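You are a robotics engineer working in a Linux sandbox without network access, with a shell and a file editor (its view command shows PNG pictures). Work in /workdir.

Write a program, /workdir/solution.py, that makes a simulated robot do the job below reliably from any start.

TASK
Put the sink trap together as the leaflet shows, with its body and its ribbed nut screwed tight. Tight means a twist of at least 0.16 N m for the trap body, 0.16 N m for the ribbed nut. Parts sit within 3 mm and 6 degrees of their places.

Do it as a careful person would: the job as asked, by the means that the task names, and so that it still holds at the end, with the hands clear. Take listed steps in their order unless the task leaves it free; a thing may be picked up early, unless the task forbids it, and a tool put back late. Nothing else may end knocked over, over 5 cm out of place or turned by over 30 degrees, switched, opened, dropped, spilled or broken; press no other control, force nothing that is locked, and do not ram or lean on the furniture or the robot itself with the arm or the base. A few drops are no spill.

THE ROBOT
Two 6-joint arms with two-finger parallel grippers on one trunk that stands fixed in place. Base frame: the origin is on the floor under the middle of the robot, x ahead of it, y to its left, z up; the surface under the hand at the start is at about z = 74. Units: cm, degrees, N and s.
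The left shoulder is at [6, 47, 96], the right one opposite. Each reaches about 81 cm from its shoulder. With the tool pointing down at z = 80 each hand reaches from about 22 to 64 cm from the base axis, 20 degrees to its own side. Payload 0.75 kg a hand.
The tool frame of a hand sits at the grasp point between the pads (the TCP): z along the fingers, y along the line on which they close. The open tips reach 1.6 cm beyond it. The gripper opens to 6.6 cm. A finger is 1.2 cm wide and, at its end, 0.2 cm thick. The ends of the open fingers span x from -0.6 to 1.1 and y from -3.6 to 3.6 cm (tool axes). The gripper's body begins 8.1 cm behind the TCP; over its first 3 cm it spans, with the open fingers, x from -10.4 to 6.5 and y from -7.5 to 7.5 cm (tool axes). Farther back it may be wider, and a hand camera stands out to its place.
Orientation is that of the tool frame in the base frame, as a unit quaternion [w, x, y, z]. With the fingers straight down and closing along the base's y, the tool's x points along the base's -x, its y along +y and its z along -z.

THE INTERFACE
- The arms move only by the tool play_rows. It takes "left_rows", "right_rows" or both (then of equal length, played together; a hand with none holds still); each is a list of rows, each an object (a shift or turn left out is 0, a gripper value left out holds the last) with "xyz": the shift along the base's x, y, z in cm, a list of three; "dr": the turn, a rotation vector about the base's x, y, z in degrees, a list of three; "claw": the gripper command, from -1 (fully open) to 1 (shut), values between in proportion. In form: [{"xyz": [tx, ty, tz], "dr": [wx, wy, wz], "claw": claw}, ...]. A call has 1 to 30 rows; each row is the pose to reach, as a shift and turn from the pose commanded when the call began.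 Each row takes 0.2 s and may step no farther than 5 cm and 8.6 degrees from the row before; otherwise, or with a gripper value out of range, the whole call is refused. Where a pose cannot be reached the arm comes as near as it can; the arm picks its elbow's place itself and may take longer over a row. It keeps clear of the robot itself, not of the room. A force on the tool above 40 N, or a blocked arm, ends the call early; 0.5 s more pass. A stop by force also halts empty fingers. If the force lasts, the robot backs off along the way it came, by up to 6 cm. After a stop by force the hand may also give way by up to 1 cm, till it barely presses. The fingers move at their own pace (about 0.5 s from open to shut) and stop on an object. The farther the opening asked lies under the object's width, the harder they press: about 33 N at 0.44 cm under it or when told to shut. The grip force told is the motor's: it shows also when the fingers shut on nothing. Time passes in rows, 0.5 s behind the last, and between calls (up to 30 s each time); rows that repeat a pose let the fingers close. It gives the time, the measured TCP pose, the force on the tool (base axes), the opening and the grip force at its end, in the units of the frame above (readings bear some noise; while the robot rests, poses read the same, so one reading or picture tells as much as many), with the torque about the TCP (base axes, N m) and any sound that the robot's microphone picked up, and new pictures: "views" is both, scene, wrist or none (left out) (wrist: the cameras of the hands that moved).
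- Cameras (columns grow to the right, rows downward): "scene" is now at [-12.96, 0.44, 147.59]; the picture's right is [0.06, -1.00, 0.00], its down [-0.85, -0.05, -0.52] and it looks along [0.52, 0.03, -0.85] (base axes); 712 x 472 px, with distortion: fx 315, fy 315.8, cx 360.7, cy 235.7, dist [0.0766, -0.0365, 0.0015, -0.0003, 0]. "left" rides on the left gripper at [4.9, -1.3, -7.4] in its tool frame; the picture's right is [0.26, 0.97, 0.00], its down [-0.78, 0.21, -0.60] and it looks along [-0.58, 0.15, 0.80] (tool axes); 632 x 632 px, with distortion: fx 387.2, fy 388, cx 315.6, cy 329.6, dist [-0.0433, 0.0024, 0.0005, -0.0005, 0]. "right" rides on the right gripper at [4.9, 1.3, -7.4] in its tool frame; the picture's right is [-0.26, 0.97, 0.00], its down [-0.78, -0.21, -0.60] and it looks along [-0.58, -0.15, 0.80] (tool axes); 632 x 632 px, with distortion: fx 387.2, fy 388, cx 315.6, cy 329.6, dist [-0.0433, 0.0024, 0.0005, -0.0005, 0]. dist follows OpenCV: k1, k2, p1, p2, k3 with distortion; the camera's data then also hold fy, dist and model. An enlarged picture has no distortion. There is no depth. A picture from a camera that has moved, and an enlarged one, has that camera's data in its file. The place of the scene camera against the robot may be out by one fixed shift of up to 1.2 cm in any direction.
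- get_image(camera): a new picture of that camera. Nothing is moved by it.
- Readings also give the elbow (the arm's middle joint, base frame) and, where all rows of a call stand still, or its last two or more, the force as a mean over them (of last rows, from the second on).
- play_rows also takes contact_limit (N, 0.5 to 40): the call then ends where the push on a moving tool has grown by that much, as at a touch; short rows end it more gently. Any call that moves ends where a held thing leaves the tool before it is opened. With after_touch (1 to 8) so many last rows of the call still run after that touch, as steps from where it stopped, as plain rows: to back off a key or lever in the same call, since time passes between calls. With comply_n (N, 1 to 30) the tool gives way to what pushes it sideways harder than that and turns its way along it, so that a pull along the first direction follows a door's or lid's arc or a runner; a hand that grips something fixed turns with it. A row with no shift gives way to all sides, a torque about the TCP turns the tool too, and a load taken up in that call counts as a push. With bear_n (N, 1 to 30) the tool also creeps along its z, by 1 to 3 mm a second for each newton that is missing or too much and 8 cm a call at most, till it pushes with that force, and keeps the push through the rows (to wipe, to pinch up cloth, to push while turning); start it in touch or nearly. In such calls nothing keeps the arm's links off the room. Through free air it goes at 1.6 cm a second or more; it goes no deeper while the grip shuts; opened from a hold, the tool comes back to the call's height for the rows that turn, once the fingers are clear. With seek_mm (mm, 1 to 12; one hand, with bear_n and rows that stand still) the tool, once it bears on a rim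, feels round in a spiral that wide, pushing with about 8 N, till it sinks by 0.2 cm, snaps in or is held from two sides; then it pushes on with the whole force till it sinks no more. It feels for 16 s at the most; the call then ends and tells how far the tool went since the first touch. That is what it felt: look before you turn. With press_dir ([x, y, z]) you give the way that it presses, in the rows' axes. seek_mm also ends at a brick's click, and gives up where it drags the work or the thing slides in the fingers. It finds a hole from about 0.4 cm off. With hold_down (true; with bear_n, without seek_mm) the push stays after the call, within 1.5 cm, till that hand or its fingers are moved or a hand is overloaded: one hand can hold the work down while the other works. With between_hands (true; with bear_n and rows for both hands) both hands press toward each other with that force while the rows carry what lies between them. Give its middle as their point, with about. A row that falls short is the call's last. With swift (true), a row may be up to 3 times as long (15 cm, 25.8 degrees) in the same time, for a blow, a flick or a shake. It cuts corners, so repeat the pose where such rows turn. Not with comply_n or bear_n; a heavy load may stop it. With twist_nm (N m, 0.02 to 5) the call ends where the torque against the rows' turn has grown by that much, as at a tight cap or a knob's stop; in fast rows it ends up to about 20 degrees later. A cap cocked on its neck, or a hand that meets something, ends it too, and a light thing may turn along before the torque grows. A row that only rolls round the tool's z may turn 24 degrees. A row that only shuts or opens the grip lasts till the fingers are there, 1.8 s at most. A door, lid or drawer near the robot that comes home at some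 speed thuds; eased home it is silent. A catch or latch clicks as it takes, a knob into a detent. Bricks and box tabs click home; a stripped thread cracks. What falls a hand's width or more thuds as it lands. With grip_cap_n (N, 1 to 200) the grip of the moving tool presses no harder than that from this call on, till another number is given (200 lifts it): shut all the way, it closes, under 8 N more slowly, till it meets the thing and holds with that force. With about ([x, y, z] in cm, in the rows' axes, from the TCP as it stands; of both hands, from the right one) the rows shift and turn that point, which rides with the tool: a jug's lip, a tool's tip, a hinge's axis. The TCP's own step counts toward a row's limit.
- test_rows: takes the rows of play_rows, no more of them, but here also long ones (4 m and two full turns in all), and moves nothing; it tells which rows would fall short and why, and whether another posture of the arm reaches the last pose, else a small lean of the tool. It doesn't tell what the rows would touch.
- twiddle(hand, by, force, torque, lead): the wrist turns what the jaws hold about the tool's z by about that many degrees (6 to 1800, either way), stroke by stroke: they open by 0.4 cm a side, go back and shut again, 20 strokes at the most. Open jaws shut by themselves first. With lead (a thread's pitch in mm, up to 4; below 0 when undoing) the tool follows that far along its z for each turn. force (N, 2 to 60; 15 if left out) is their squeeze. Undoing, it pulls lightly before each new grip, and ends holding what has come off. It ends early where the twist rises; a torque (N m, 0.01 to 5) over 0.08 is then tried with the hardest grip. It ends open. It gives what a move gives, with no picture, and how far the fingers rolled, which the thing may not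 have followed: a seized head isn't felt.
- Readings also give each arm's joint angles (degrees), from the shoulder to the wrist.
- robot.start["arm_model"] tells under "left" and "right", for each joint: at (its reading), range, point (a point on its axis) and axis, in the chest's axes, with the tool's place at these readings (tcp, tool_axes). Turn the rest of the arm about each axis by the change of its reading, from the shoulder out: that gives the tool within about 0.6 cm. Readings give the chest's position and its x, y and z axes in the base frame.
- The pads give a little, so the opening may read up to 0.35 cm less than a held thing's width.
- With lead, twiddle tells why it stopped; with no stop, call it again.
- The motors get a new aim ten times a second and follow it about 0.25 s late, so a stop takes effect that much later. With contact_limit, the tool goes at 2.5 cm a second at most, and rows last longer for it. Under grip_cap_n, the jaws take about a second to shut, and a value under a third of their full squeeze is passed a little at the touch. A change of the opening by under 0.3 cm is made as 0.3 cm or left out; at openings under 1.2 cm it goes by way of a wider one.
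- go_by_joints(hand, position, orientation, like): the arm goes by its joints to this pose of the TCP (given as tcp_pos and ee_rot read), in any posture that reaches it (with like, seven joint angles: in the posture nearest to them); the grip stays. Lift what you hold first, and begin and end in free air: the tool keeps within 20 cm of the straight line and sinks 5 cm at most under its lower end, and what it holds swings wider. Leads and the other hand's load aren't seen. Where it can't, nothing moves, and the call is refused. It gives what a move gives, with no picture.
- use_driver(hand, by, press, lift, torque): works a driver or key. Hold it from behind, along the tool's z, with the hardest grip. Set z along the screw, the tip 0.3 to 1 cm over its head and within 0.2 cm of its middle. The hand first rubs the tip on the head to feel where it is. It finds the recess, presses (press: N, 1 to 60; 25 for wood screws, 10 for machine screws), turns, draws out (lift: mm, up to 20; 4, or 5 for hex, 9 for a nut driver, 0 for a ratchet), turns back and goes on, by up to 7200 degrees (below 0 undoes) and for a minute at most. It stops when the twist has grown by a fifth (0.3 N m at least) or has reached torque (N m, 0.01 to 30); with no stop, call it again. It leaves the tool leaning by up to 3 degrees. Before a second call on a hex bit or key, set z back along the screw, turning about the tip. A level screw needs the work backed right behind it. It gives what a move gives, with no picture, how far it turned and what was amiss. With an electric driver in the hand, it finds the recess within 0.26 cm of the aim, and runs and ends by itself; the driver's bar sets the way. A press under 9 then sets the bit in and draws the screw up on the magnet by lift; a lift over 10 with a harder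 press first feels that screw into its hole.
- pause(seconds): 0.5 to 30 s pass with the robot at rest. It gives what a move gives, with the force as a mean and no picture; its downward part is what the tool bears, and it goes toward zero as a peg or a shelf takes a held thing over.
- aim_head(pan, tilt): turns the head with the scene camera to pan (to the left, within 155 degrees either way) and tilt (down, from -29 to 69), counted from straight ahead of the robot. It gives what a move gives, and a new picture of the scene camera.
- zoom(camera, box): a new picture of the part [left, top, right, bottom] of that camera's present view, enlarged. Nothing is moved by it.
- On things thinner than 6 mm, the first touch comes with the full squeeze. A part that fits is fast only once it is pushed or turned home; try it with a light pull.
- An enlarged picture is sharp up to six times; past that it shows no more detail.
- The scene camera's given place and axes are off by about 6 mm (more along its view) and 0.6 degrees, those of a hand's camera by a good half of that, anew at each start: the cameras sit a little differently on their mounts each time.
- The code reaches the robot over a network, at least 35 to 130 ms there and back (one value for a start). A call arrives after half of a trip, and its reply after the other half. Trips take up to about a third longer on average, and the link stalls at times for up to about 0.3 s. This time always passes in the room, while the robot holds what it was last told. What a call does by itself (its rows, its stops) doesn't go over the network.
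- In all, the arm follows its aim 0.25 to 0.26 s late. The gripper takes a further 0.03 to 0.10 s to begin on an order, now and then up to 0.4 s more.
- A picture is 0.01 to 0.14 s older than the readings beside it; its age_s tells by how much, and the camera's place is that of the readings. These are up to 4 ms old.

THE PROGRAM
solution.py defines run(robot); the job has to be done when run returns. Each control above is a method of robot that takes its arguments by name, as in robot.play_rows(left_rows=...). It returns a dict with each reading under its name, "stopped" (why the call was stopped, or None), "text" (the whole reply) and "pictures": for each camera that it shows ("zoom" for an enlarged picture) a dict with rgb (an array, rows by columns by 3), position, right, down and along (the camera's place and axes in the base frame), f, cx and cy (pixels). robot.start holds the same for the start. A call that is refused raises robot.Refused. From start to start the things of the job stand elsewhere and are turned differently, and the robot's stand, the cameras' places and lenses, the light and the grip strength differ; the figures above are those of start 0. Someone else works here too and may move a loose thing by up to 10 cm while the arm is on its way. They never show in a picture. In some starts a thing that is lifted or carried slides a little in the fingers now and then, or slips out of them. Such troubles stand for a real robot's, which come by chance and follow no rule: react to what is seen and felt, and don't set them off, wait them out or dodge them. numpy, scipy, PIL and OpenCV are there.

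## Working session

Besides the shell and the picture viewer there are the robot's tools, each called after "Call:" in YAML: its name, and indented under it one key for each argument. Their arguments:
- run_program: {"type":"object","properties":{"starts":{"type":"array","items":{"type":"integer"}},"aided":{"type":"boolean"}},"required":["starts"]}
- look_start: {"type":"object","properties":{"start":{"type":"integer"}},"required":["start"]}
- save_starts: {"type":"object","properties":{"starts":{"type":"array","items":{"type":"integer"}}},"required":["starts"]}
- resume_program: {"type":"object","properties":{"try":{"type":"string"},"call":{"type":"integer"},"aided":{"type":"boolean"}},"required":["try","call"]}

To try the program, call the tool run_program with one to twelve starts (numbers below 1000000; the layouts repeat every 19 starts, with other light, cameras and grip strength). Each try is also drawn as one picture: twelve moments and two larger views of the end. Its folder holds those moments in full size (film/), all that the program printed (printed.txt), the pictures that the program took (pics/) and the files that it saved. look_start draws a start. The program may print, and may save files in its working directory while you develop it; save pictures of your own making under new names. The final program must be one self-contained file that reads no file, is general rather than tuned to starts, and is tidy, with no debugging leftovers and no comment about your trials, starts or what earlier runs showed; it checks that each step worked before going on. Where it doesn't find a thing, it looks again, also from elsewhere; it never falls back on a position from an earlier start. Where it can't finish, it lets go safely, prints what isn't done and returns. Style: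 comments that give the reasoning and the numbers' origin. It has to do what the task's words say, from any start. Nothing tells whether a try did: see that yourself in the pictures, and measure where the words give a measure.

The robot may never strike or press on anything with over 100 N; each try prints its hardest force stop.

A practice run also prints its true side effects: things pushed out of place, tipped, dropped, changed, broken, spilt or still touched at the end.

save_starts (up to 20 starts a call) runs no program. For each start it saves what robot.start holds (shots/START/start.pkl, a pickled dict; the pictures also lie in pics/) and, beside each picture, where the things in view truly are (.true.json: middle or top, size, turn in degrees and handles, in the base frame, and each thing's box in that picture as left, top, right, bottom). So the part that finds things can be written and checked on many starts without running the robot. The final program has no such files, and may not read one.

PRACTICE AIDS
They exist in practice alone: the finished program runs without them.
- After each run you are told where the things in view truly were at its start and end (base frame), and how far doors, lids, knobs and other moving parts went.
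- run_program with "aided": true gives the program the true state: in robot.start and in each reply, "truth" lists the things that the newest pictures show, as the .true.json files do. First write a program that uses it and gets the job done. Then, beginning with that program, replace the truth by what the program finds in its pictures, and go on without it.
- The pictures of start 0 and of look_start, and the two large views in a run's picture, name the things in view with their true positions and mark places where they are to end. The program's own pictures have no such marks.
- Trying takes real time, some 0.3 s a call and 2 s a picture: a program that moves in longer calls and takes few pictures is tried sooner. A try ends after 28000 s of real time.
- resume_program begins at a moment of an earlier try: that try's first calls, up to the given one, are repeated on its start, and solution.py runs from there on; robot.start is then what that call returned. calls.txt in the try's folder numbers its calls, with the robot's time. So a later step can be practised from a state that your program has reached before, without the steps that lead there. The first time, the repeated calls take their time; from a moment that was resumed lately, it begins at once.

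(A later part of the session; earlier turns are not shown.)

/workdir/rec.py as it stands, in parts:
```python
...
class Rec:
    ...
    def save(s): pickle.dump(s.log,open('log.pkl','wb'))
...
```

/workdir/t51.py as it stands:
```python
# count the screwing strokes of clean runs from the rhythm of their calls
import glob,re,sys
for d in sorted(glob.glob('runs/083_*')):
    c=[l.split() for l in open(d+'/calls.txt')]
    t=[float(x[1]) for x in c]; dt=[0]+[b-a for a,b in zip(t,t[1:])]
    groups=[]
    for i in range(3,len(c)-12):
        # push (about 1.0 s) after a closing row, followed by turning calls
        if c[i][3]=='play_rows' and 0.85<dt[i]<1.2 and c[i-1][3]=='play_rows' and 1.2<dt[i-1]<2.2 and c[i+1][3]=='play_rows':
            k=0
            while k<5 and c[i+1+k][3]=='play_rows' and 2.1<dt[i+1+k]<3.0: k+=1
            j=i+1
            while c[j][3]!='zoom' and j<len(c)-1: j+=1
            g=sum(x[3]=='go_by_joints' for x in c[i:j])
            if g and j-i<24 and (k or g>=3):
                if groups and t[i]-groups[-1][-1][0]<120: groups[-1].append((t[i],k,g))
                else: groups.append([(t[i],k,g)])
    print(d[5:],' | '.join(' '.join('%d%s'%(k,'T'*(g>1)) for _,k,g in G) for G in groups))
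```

Call:
run_program:
  starts: [160,161,162,163,164,165,166,167,168,169]

```text
start 160: the program ran to its end; ended at 1247 s after 701 calls; force stops 0; side effects: none; picture: runs/084_start160/film.png
truly, at the start (base frame, cm): dirt basket middle [55.6, 32.2, 78.2], turned -7.0 degrees; trap seal middle [39.5, 6.5, 75.8], turned -90.0 degrees; inlet pipe middle [63.1, 26.5, 79.0], turned -12.0 degrees; pipe washer middle [39.5, -23.5, 75.9], turned -90.0 degrees; waste socket middle [48.3, -40.4, 76.8], turned -122.0 degrees; waste grid middle [38.1, -46.3, 75.7], turned 115.0 degrees; waste stopper middle [38.3, -29.0, 76.4], turned 114.0 degrees; trap body middle [50.8, 0.7, 77.4], turned -22.0 degrees; ribbed nut middle [37.6, -12.6, 75.9], turned -58.0 degrees; trap bowl middle [52.0, -8.5, 77.6], turned -90.0 degrees; prep board middle [48.0, -8.5, 74.8], turned -90.0 degrees
truly, at the end (base frame, cm): trap seal middle [35.0, -4.3, 79.2], turned 111.0 degrees; inlet pipe middle [35.0, -4.2, 89.4], turned -113.0 degrees; waste socket middle [35.0, -4.2, 93.9], turned 130.0 degrees; waste grid middle [34.9, -4.2, 95.2], turned 15.0 degrees; waste stopper middle [35.0, -4.2, 96.2], turned -4.0 degrees; trap body middle [34.3, -5.5, 83.4], turned -117.0 degrees; ribbed nut middle [35.0, -4.2, 87.3], turned 174.0 degrees
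To fit the grid: the right arm was stopped (stopped in row 5 (right hand): the held thing left the tool; the commanded pose is now the measured one).
The trap is together; the twists read 0.37 N m at the body, 0.40 N m at the nut.

start 161: the program ran to its end; ended at 1316 s after 747 calls; force stops 0; side effects: none; picture: runs/084_start161/film.png
truly, at the start (base frame, cm): dirt basket middle [48.1, 4.7, 78.2], turned -178.0 degrees; trap seal middle [34.5, 11.5, 75.8], turned -90.0 degrees; inlet pipe middle [37.4, 29.5, 79.0], turned -52.0 degrees; pipe washer middle [34.5, -18.5, 75.9], turned -90.0 degrees; waste socket middle [32.7, -36.1, 76.8], turned -147.0 degrees; waste grid middle [34.9, -7.6, 75.7], turned -120.0 degrees; waste stopper middle [57.3, -32.6, 76.4], turned -66.0 degrees; trap body middle [54.3, 29.3, 77.4], turned 180.0 degrees; ribbed nut middle [31.6, -27.5, 75.9], turned -34.0 degrees; trap bowl middle [47.0, -3.5, 77.6], turned -90.0 degrees; prep board middle [43.0, -3.5, 74.8], turned -90.0 degrees; leaflet middle [73.1, 5.5, 87.3], turned -92.0 degrees
truly, at the end (base frame, cm): trap seal middle [30.9, 2.5, 79.2], turned 179.0 degrees; inlet pipe middle [30.9, 2.6, 89.4], turned 1.0 degrees; waste socket middle [30.9, 2.5, 93.9], turned 116.0 degrees; waste grid middle [30.9, 2.5, 95.2], turned -115.0 degrees; waste stopper middle [30.9, 2.5, 96.2], turned -13.0 degrees; trap body middle [29.4, 2.8, 83.4], turned 172.0 degrees; ribbed nut middle [30.8, 2.6, 87.3], turned 64.0 degrees
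To fit the socket: the socket isn't where it was.
The trap is together; the twists read 0.35 N m at the body, 0.35 N m at the nut.

start 162: the program ran to its end; ended at 1175 s after 668 calls; force stops 0; side effects: none; picture: runs/084_start162/film.png
truly, at the start (base frame, cm): dirt basket middle [58.6, 24.2, 78.2], turned -91.0 degrees; trap seal middle [34.5, 11.5, 75.8], turned -90.0 degrees; inlet pipe middle [53.3, 3.0, 79.0], turned -91.0 degrees; pipe washer middle [34.5, -18.5, 75.9], turned -90.0 degrees; waste socket middle [35.5, -41.2, 76.8], turned 149.0 degrees; waste grid middle [34.7, -29.8, 75.7], turned 110.0 degrees; waste stopper middle [49.2, -10.9, 76.4], turned -34.0 degrees; trap body middle [34.1, 25.7, 77.4], turned 136.0 degrees; ribbed nut middle [33.9, -5.3, 75.9], turned -17.0 degrees; trap bowl middle [47.0, -3.5, 77.6], turned -90.0 degrees; prep board middle [43.0, -3.5, 74.8], turned -90.0 degrees
truly, at the end (base frame, cm): dirt basket middle [39.0, 3.9, 78.6], turned -159.0 degrees; inlet pipe middle [39.0, 3.8, 89.4], turned -113.0 degrees; waste socket middle [39.0, 3.8, 93.9], turned 55.0 degrees; waste grid middle [39.0, 3.8, 95.2], turned -6.0 degrees; waste stopper middle [39.0, 3.9, 96.2], turned -21.0 degrees; trap body middle [39.8, 2.6, 83.4], turned -60.0 degrees; ribbed nut middle [39.1, 3.8, 87.3], turned -110.0 degrees
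The trap is together; the twists read 0.37 N m at the body, 0.37 N m at the nut.

start 163: the program ran to its end; ended at 1334 s after 723 calls; force stops 0; side effects: none; picture: runs/084_start163/film.png
truly, at the start (base frame, cm): dirt basket middle [30.4, 18.8, 78.2], turned 14.0 degrees; trap seal middle [29.5, 11.5, 75.8], turned -90.0 degrees; inlet pipe middle [45.9, 7.8, 79.0], turned 69.0 degrees; pipe washer middle [29.5, -18.5, 75.9], turned -90.0 degrees; waste socket middle [45.2, -11.8, 76.8], turned 132.0 degrees; waste grid middle [34.3, -1.3, 75.7], turned 8.0 degrees; waste stopper middle [41.4, -22.5, 76.4], turned -151.0 degrees; trap body middle [55.7, 29.9, 77.2], turned 23.0 degrees; ribbed nut middle [35.0, -31.3, 75.9], turned -108.0 degrees; trap bowl middle [42.0, -3.5, 77.6], turned -90.0 degrees; prep board middle [38.0, -3.5, 74.8], turned -90.0 degrees
truly, at the end (base frame, cm): inlet pipe middle [25.6, -9.3, 89.4], turned 22.0 degrees; pipe washer middle [25.6, -9.3, 87.7], turned -117.0 degrees; waste socket middle [25.7, -9.4, 93.9], turned 158.0 degrees; waste grid middle [25.7, -9.4, 95.2], turned 3.0 degrees; waste stopper middle [25.6, -9.4, 96.2], turned 24.0 degrees; trap body middle [24.2, -9.3, 83.4], turned 178.0 degrees; ribbed nut middle [25.6, -9.4, 87.3], turned 7.0 degrees; trap bowl middle [25.6, -9.4, 77.6], turned 165.0 degrees
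The trap is together; the twists read 0.35 N m at the body, 0.39 N m at the nut.

start 164: the program ran to its end; ended at 1228 s after 677 calls; force stops 0; side effects: none; picture: runs/084_start164/film.png
truly, at the start (base frame, cm): dirt basket middle [57.5, 32.8, 78.2], turned 48.0 degrees; trap seal middle [34.5, 16.5, 75.8], turned -90.0 degrees; inlet pipe middle [54.4, 11.7, 79.0], turned 135.0 degrees; pipe washer middle [34.5, -13.5, 75.9], turned -90.0 degrees; waste socket middle [48.8, -8.8, 76.8], turned 100.0 degrees; waste grid middle [43.2, -40.6, 75.7], turned -14.0 degrees; waste stopper middle [35.7, -20.7, 76.4], turned 91.0 degrees; trap body middle [45.4, 23.2, 77.4], turned 86.0 degrees; ribbed nut middle [48.0, -31.0, 75.9], turned 5.0 degrees; trap bowl middle [47.0, 1.5, 77.6], turned -90.0 degrees; prep board middle [43.0, 1.5, 74.8], turned -90.0 degrees
truly, at the end (base frame, cm): dirt basket middle [31.7, -1.1, 78.6], turned -48.0 degrees; inlet pipe middle [31.6, -1.1, 89.4], turned 80.0 degrees; waste socket middle [31.7, -1.2, 93.9], turned 125.0 degrees; waste grid middle [31.7, -1.1, 95.2], turned -104.0 degrees; waste stopper middle [31.7, -1.2, 96.2], turned -106.0 degrees; trap body middle [30.4, -1.8, 83.4], turned -151.0 degrees; ribbed nut middle [31.6, -1.1, 87.3], turned 169.0 degrees
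The trap is together; the twists read 0.42 N m at the body, 0.37 N m at the nut.

start 165: the program ran to its end; ended at 1177 s after 667 calls; force stops 0; side effects: none; picture: runs/084_start165/film.png
truly, at the start (base frame, cm): dirt basket middle [44.4, 20.1, 78.2], turned 1.0 degrees; trap seal middle [34.5, 11.5, 75.8], turned -90.0 degrees; inlet pipe middle [51.9, 5.1, 79.0], turned 87.0 degrees; pipe washer middle [34.5, -18.5, 75.9], turned -90.0 degrees; waste socket middle [38.2, -28.2, 76.8], turned 23.0 degrees; waste grid middle [45.7, -37.4, 75.7], turned 106.0 degrees; waste stopper middle [55.9, -29.8, 76.4], turned -95.0 degrees; trap body middle [48.1, 29.6, 77.4], turned 66.0 degrees; ribbed nut middle [38.8, -8.7, 75.9], turned 110.0 degrees; trap bowl middle [47.0, -3.5, 77.6], turned -90.0 degrees; prep board middle [43.0, -3.5, 74.8], turned -90.0 degrees; leaflet middle [70.6, -8.6, 87.3], turned -92.0 degrees
truly, at the end (base frame, cm): dirt basket middle [29.9, -1.5, 78.6], turned 34.0 degrees; inlet pipe middle [29.9, -1.3, 89.4], turned 15.0 degrees; waste socket middle [29.9, -1.3, 93.9], turned -157.0 degrees; waste grid middle [29.9, -1.3, 95.2], turned -57.0 degrees; waste stopper middle [29.9, -1.3, 96.2], turned -49.0 degrees; trap body middle [28.7, -0.7, 83.4], turned 153.0 degrees; ribbed nut middle [29.9, -1.4, 87.3], turned -53.0 degrees
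The trap is together; the twists read 0.36 N m at the body, 0.40 N m at the nut.

start 166: the program ran to its end; ended at 1297 s after 719 calls; force stops 0; side effects: none; picture: runs/084_start166/film.png
truly, at the start (base frame, cm): dirt basket middle [40.5, 35.4, 78.2], turned 158.0 degrees; trap seal middle [29.5, 16.5, 75.8], turned -90.0 degrees; inlet pipe middle [42.3, 9.0, 79.0], turned 36.0 degrees; pipe washer middle [29.5, -13.5, 75.9], turned -90.0 degrees; waste socket middle [49.8, -2.9, 76.8], turned 9.0 degrees; waste grid middle [50.9, 8.2, 75.7], turned -179.0 degrees; waste stopper middle [32.7, -40.0, 76.4], turned 39.0 degrees; trap body middle [38.7, 22.7, 77.4], turned -139.0 degrees; ribbed nut middle [38.7, -16.5, 75.9], turned 70.0 degrees; trap bowl middle [42.0, 1.5, 77.6], turned -90.0 degrees; prep board middle [38.0, 1.5, 74.8], turned -90.0 degrees; leaflet middle [67.2, -0.2, 87.3], turned -94.0 degrees
truly, at the end (base frame, cm): dirt basket middle [25.4, -7.3, 78.6], turned 170.0 degrees; inlet pipe middle [25.5, -7.3, 89.4], turned -39.0 degrees; waste socket middle [25.5, -7.4, 93.9], turned 39.0 degrees; waste grid middle [25.4, -7.4, 95.2], turned 151.0 degrees; waste stopper middle [25.4, -7.4, 96.2], turned -40.0 degrees; trap body middle [24.8, -6.1, 83.4], turned 117.0 degrees; ribbed nut middle [25.5, -7.4, 87.3], turned -113.0 degrees; trap bowl middle [25.5, -7.4, 77.6], turned -18.0 degrees
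The trap is together; the twists read 0.49 N m at the body, 0.35 N m at the nut.

start 167: the program ran to its end; ended at 1231 s after 668 calls; force stops 0; side effects: none; picture: runs/084_start167/film.png
truly, at the start (base frame, cm): dirt basket middle [31.0, 16.2, 78.2], turned -174.0 degrees; trap seal middle [34.5, 6.5, 75.8], turned -90.0 degrees; inlet pipe middle [57.2, 26.0, 79.0], turned -11.0 degrees; pipe washer middle [34.5, -23.5, 75.9], turned -90.0 degrees; waste socket middle [54.7, -19.9, 76.8], turned -40.0 degrees; waste grid middle [46.0, -31.7, 75.7], turned 103.0 degrees; waste stopper middle [41.5, -23.2, 76.4], turned 154.0 degrees; trap body middle [53.8, 14.1, 77.4], turned -36.0 degrees; ribbed nut middle [54.2, -6.2, 75.9], turned 15.0 degrees; trap bowl middle [47.0, -8.5, 77.6], turned -90.0 degrees; prep board middle [43.0, -8.5, 74.8], turned -90.0 degrees; leaflet middle [71.3, -3.4, 87.3], turned -89.0 degrees
truly, at the end (base frame, cm): inlet pipe middle [29.5, -6.0, 89.4], turned -130.0 degrees; waste socket middle [29.6, -6.0, 93.9], turned -6.0 degrees; waste grid middle [29.5, -6.1, 95.2], turned 1.0 degrees; waste stopper middle [29.5, -6.1, 96.2], turned 39.0 degrees; trap body middle [28.5, -5.0, 83.4], turned 136.0 degrees; ribbed nut middle [29.5, -6.0, 87.3], turned -44.0 degrees; trap bowl middle [29.5, -6.0, 77.6], turned -56.0 degrees; sugar pot middle [45.5, 66.7, 76.6], turned -125.0 degrees
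The trap is together; the twists read 0.40 N m at the body, 0.37 N m at the nut.

start 168: the program ran to its end; ended at 1271 s after 728 calls; force stops 0; side effects: none; picture: runs/084_start168/film.png
truly, at the start (base frame, cm): dirt basket middle [45.6, 31.3, 78.2], turned 41.0 degrees; trap seal middle [44.5, 16.5, 75.8], turned -90.0 degrees; inlet pipe middle [67.5, 34.6, 79.0], turned 130.0 degrees; pipe washer middle [44.5, -13.5, 75.9], turned -90.0 degrees; waste socket middle [44.9, -31.9, 76.8], turned 170.0 degrees; waste grid middle [62.1, -11.5, 75.7], turned -23.0 degrees; waste stopper middle [51.6, -19.5, 76.4], turned 52.0 degrees; trap body middle [56.5, 21.8, 77.4], turned 16.0 degrees; ribbed nut middle [43.7, -3.2, 75.9], turned 165.0 degrees; prep board middle [53.0, 1.5, 74.8], turned -90.0 degrees; trap bowl middle [57.0, 1.5, 77.6], turned -90.0 degrees
truly, at the end (base frame, cm): inlet pipe middle [41.0, 6.2, 89.4], turned 16.0 degrees; pipe washer middle [41.0, 6.2, 87.7], turned 106.0 degrees; waste socket middle [41.0, 6.2, 93.9], turned 58.0 degrees; waste grid middle [41.0, 6.1, 95.2], turned 0.0 degrees; waste stopper middle [41.0, 6.1, 96.2], turned 75.0 degrees; trap body middle [42.2, 5.3, 83.4], turned -36.0 degrees; ribbed nut middle [41.0, 6.2, 87.3], turned 115.0 degrees
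The trap is together; the twists read 0.33 N m at the body, 0.36 N m at the nut.

start 169: the program ran to its end; ended at 1331 s after 716 calls; force stops 0; side effects: none; picture: runs/084_start169/film.png
truly, at the start (base frame, cm): dirt basket middle [49.2, 38.2, 78.2], turned 81.0 degrees; trap seal middle [29.5, 16.5, 75.8], turned -90.0 degrees; inlet pipe middle [37.1, 35.7, 79.0], turned 60.0 degrees; pipe washer middle [29.5, -13.5, 75.9], turned -90.0 degrees; waste socket middle [28.7, -7.2, 76.8], turned 8.0 degrees; waste grid middle [40.9, -18.1, 75.7], turned 150.0 degrees; waste stopper middle [41.9, -32.5, 76.4], turned 41.0 degrees; trap body middle [41.2, 20.7, 77.4], turned -33.0 degrees; ribbed nut middle [29.3, -32.8, 75.9], turned 65.0 degrees; trap bowl middle [42.0, 1.5, 77.6], turned -90.0 degrees; prep board middle [38.0, 1.5, 74.8], turned -90.0 degrees; leaflet middle [67.8, 9.0, 87.3], turned -91.0 degrees
truly, at the end (base frame, cm): trap seal middle [26.3, 4.6, 79.2], turned 160.0 degrees; inlet pipe middle [26.3, 4.5, 89.4], turned 109.0 degrees; waste socket middle [26.3, 4.5, 93.9], turned 178.0 degrees; waste grid middle [26.3, 4.5, 95.2], turned 24.0 degrees; waste stopper middle [26.3, 4.5, 96.2], turned -60.0 degrees; trap body middle [27.6, 4.9, 83.4], turned 18.0 degrees; ribbed nut middle [26.2, 4.5, 87.3], turned -94.0 degrees
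The trap is together; the twists read 0.36 N m at the body, 0.33 N m at the nut.
```

```bash
cd /workdir; cmp solution.py runs/084_start160/solution.py && echo same; sed -i 's/083_/084_/' t51.py; python3 t51.py; python3 - <<'E'
from PIL import Image, ImageDraw
import glob
o=Image.new('RGB',(4*480,3*380))
for i,d in enumerate(sorted(glob.glob('runs/084_start*'))):
    im=Image.open(d+'/film.png').convert('RGB')
    o.paste(im.crop((100,640,580,1000)),(i%4*480,i//4*380)); ImageDraw.Draw(o).text((i%4*480+5,i//4*380+365),d[-3:])
o.save('v/e.png')
E
grep -nEi "open\(|pickle|truth|imread|start [0-9]|trial|debug" solution.py
```

```text
same
084_start160 5 5 5 4T | 5 5 5 3T
084_start161 5 5 5 4T | 5 5 5 3T
084_start162 5 5 5 4T | 5 5 5 4T
084_start163 5 5 4T | 5 5 5
084_start164 5 5 5 4T | 5 5 5 3T
084_start165 5 5 5 4T | 5 5 5 3T
084_start166 4 3 5 5 0T | 5 5 3 5
084_start167 5 5 5 5T | 5 5 5 3T
084_start168 5 5 4T | 5 5 5 3T
084_start169 5 5 5 4T | 5 5 5 4T
```

View /workdir/v/e.png

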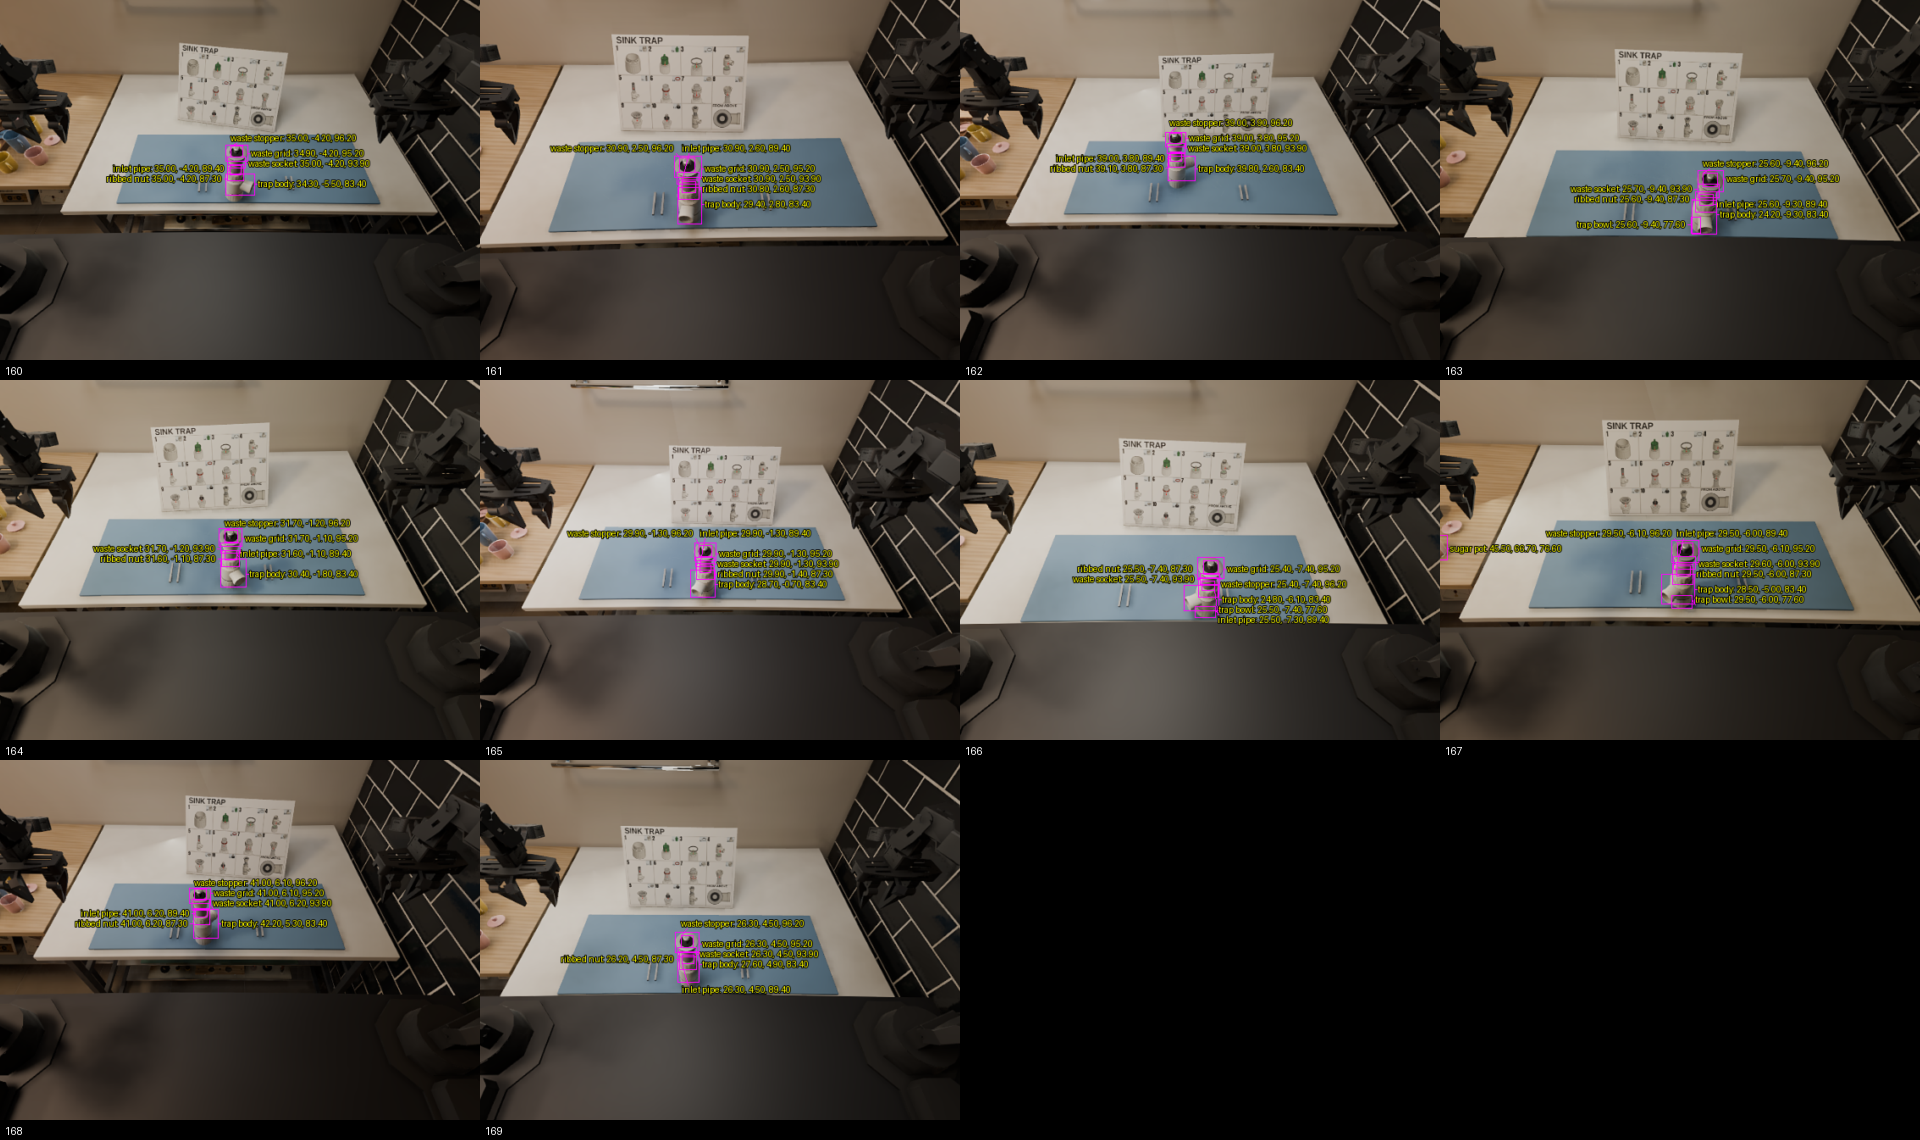

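```bash
cd /workdir; python3 - <<'E'
for s in (163,168):
    c=[l.split() for l in open(f'runs/084_start{s}/calls.txt')]
    t=[float(x[1]) for x in c]; dt=[0]+[b-a for a,b in zip(t,t[1:])]
    z=[i for i,x in enumerate(c) if x[3] in('zoom','get_image','aim_head')]
    print(s)
    for a,b in zip(z,z[1:]):
        seg=range(a+1,b)
        if len(seg)>10 and c[b-3][3]=='go_by_joints' and sum(2.1<dt[i]<3.8 for i in seg)>=2:
            print('   %.0f'%t[a],' '.join('%.1f%s'%(dt[i],'g'*(c[i][3]!='play_rows')) for i in seg))
E
```

```text
163
   462 2.7 1.4 1.4 1.4 1.4 1.4 1.0 2.4 2.3 2.4 2.6 2.4 0.8g 1.4 1.9
   489 7.3 6.6 3.8 1.4 1.4 1.4 1.4 1.3 1.4 1.0 2.4 2.4 2.4 2.4 2.4 0.9g 1.3 1.8
   532 7.4 6.6 3.8 1.4 1.4 1.4 1.3 1.5 1.3 1.2 2.4 2.4 2.5 2.4 2.4 0.9g 1.4 1.8
   576 7.5 6.6 3.8 1.4 1.4 1.3 1.5 1.4 1.4 1.0 2.3 2.4 2.4 2.3 0.8g 0.8g 1.0 0.8 0.8 0.8 0.8g 1.4 1.8
   920 3.6 1.5 1.3 1.4 1.4 1.4 1.4 1.0 2.4 2.4 2.4 2.4 2.4 0.9g 1.2 1.8
   950 7.5 6.6 4.6 1.3 1.5 1.4 1.4 1.4 1.0 2.4 2.4 2.4 2.4 2.4 0.8g 1.5 1.8
   992 7.6 6.6 4.6 1.4 1.4 1.4 1.4 1.4 1.4 1.0 2.4 2.4 2.4 2.4 2.4 0.8g 1.4 1.8
   1037 7.6 6.6 4.6 1.4 1.4 1.4 1.5 1.4 1.4 1.2 2.4 2.4 2.4 2.5 0.9g 0.8g 0.9 0.8 0.8 0.9g 1.2 1.8
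168
   403 2.9 1.3 1.4 1.4 1.3 1.4 1.4 1.5 2.4 2.3 2.4 2.4 2.3 0.9g 1.3 1.8
   432 7.5 6.5 3.8 1.4 1.3 1.4 1.3 1.4 1.0 2.4 2.3 2.4 2.4 2.3 0.9g 1.3 1.8
   473 7.4 6.6 3.8 1.3 1.4 1.4 1.3 1.4 1.4 0.9 2.4 2.4 2.4 2.3 2.4 0.8g 1.4 1.7
   516 7.5 6.6 3.8 1.3 1.4 1.4 1.3 1.8 1.0 2.3 2.4 2.4 2.3 0.9g 0.9 0.9 0.8 0.7 0.9 0.8 0.8g 1.4 1.7
   820 3.5 1.4 1.3 1.4 1.4 1.3 1.4 1.0 2.4 2.3 2.4 2.4 2.4 0.9g 1.3 1.8
   849 7.5 6.6 4.2 1.4 1.3 1.4 1.4 1.3 1.4 1.0 2.4 2.3 2.4 2.5 2.3 0.9g 1.3 1.8
   892 7.4 6.6 4.4 1.4 1.3 1.4 1.4 1.4 1.3 1.0 2.4 2.3 2.4 2.4 2.3 0.9g 1.4 1.7
   975 2.8 1.4 1.3 1.4 1.4 1.3 1.4 1.0 2.3 2.4 2.4 3.6 0.8g 1.0 0.7 0.8 0.8g 1.2 1.8
```

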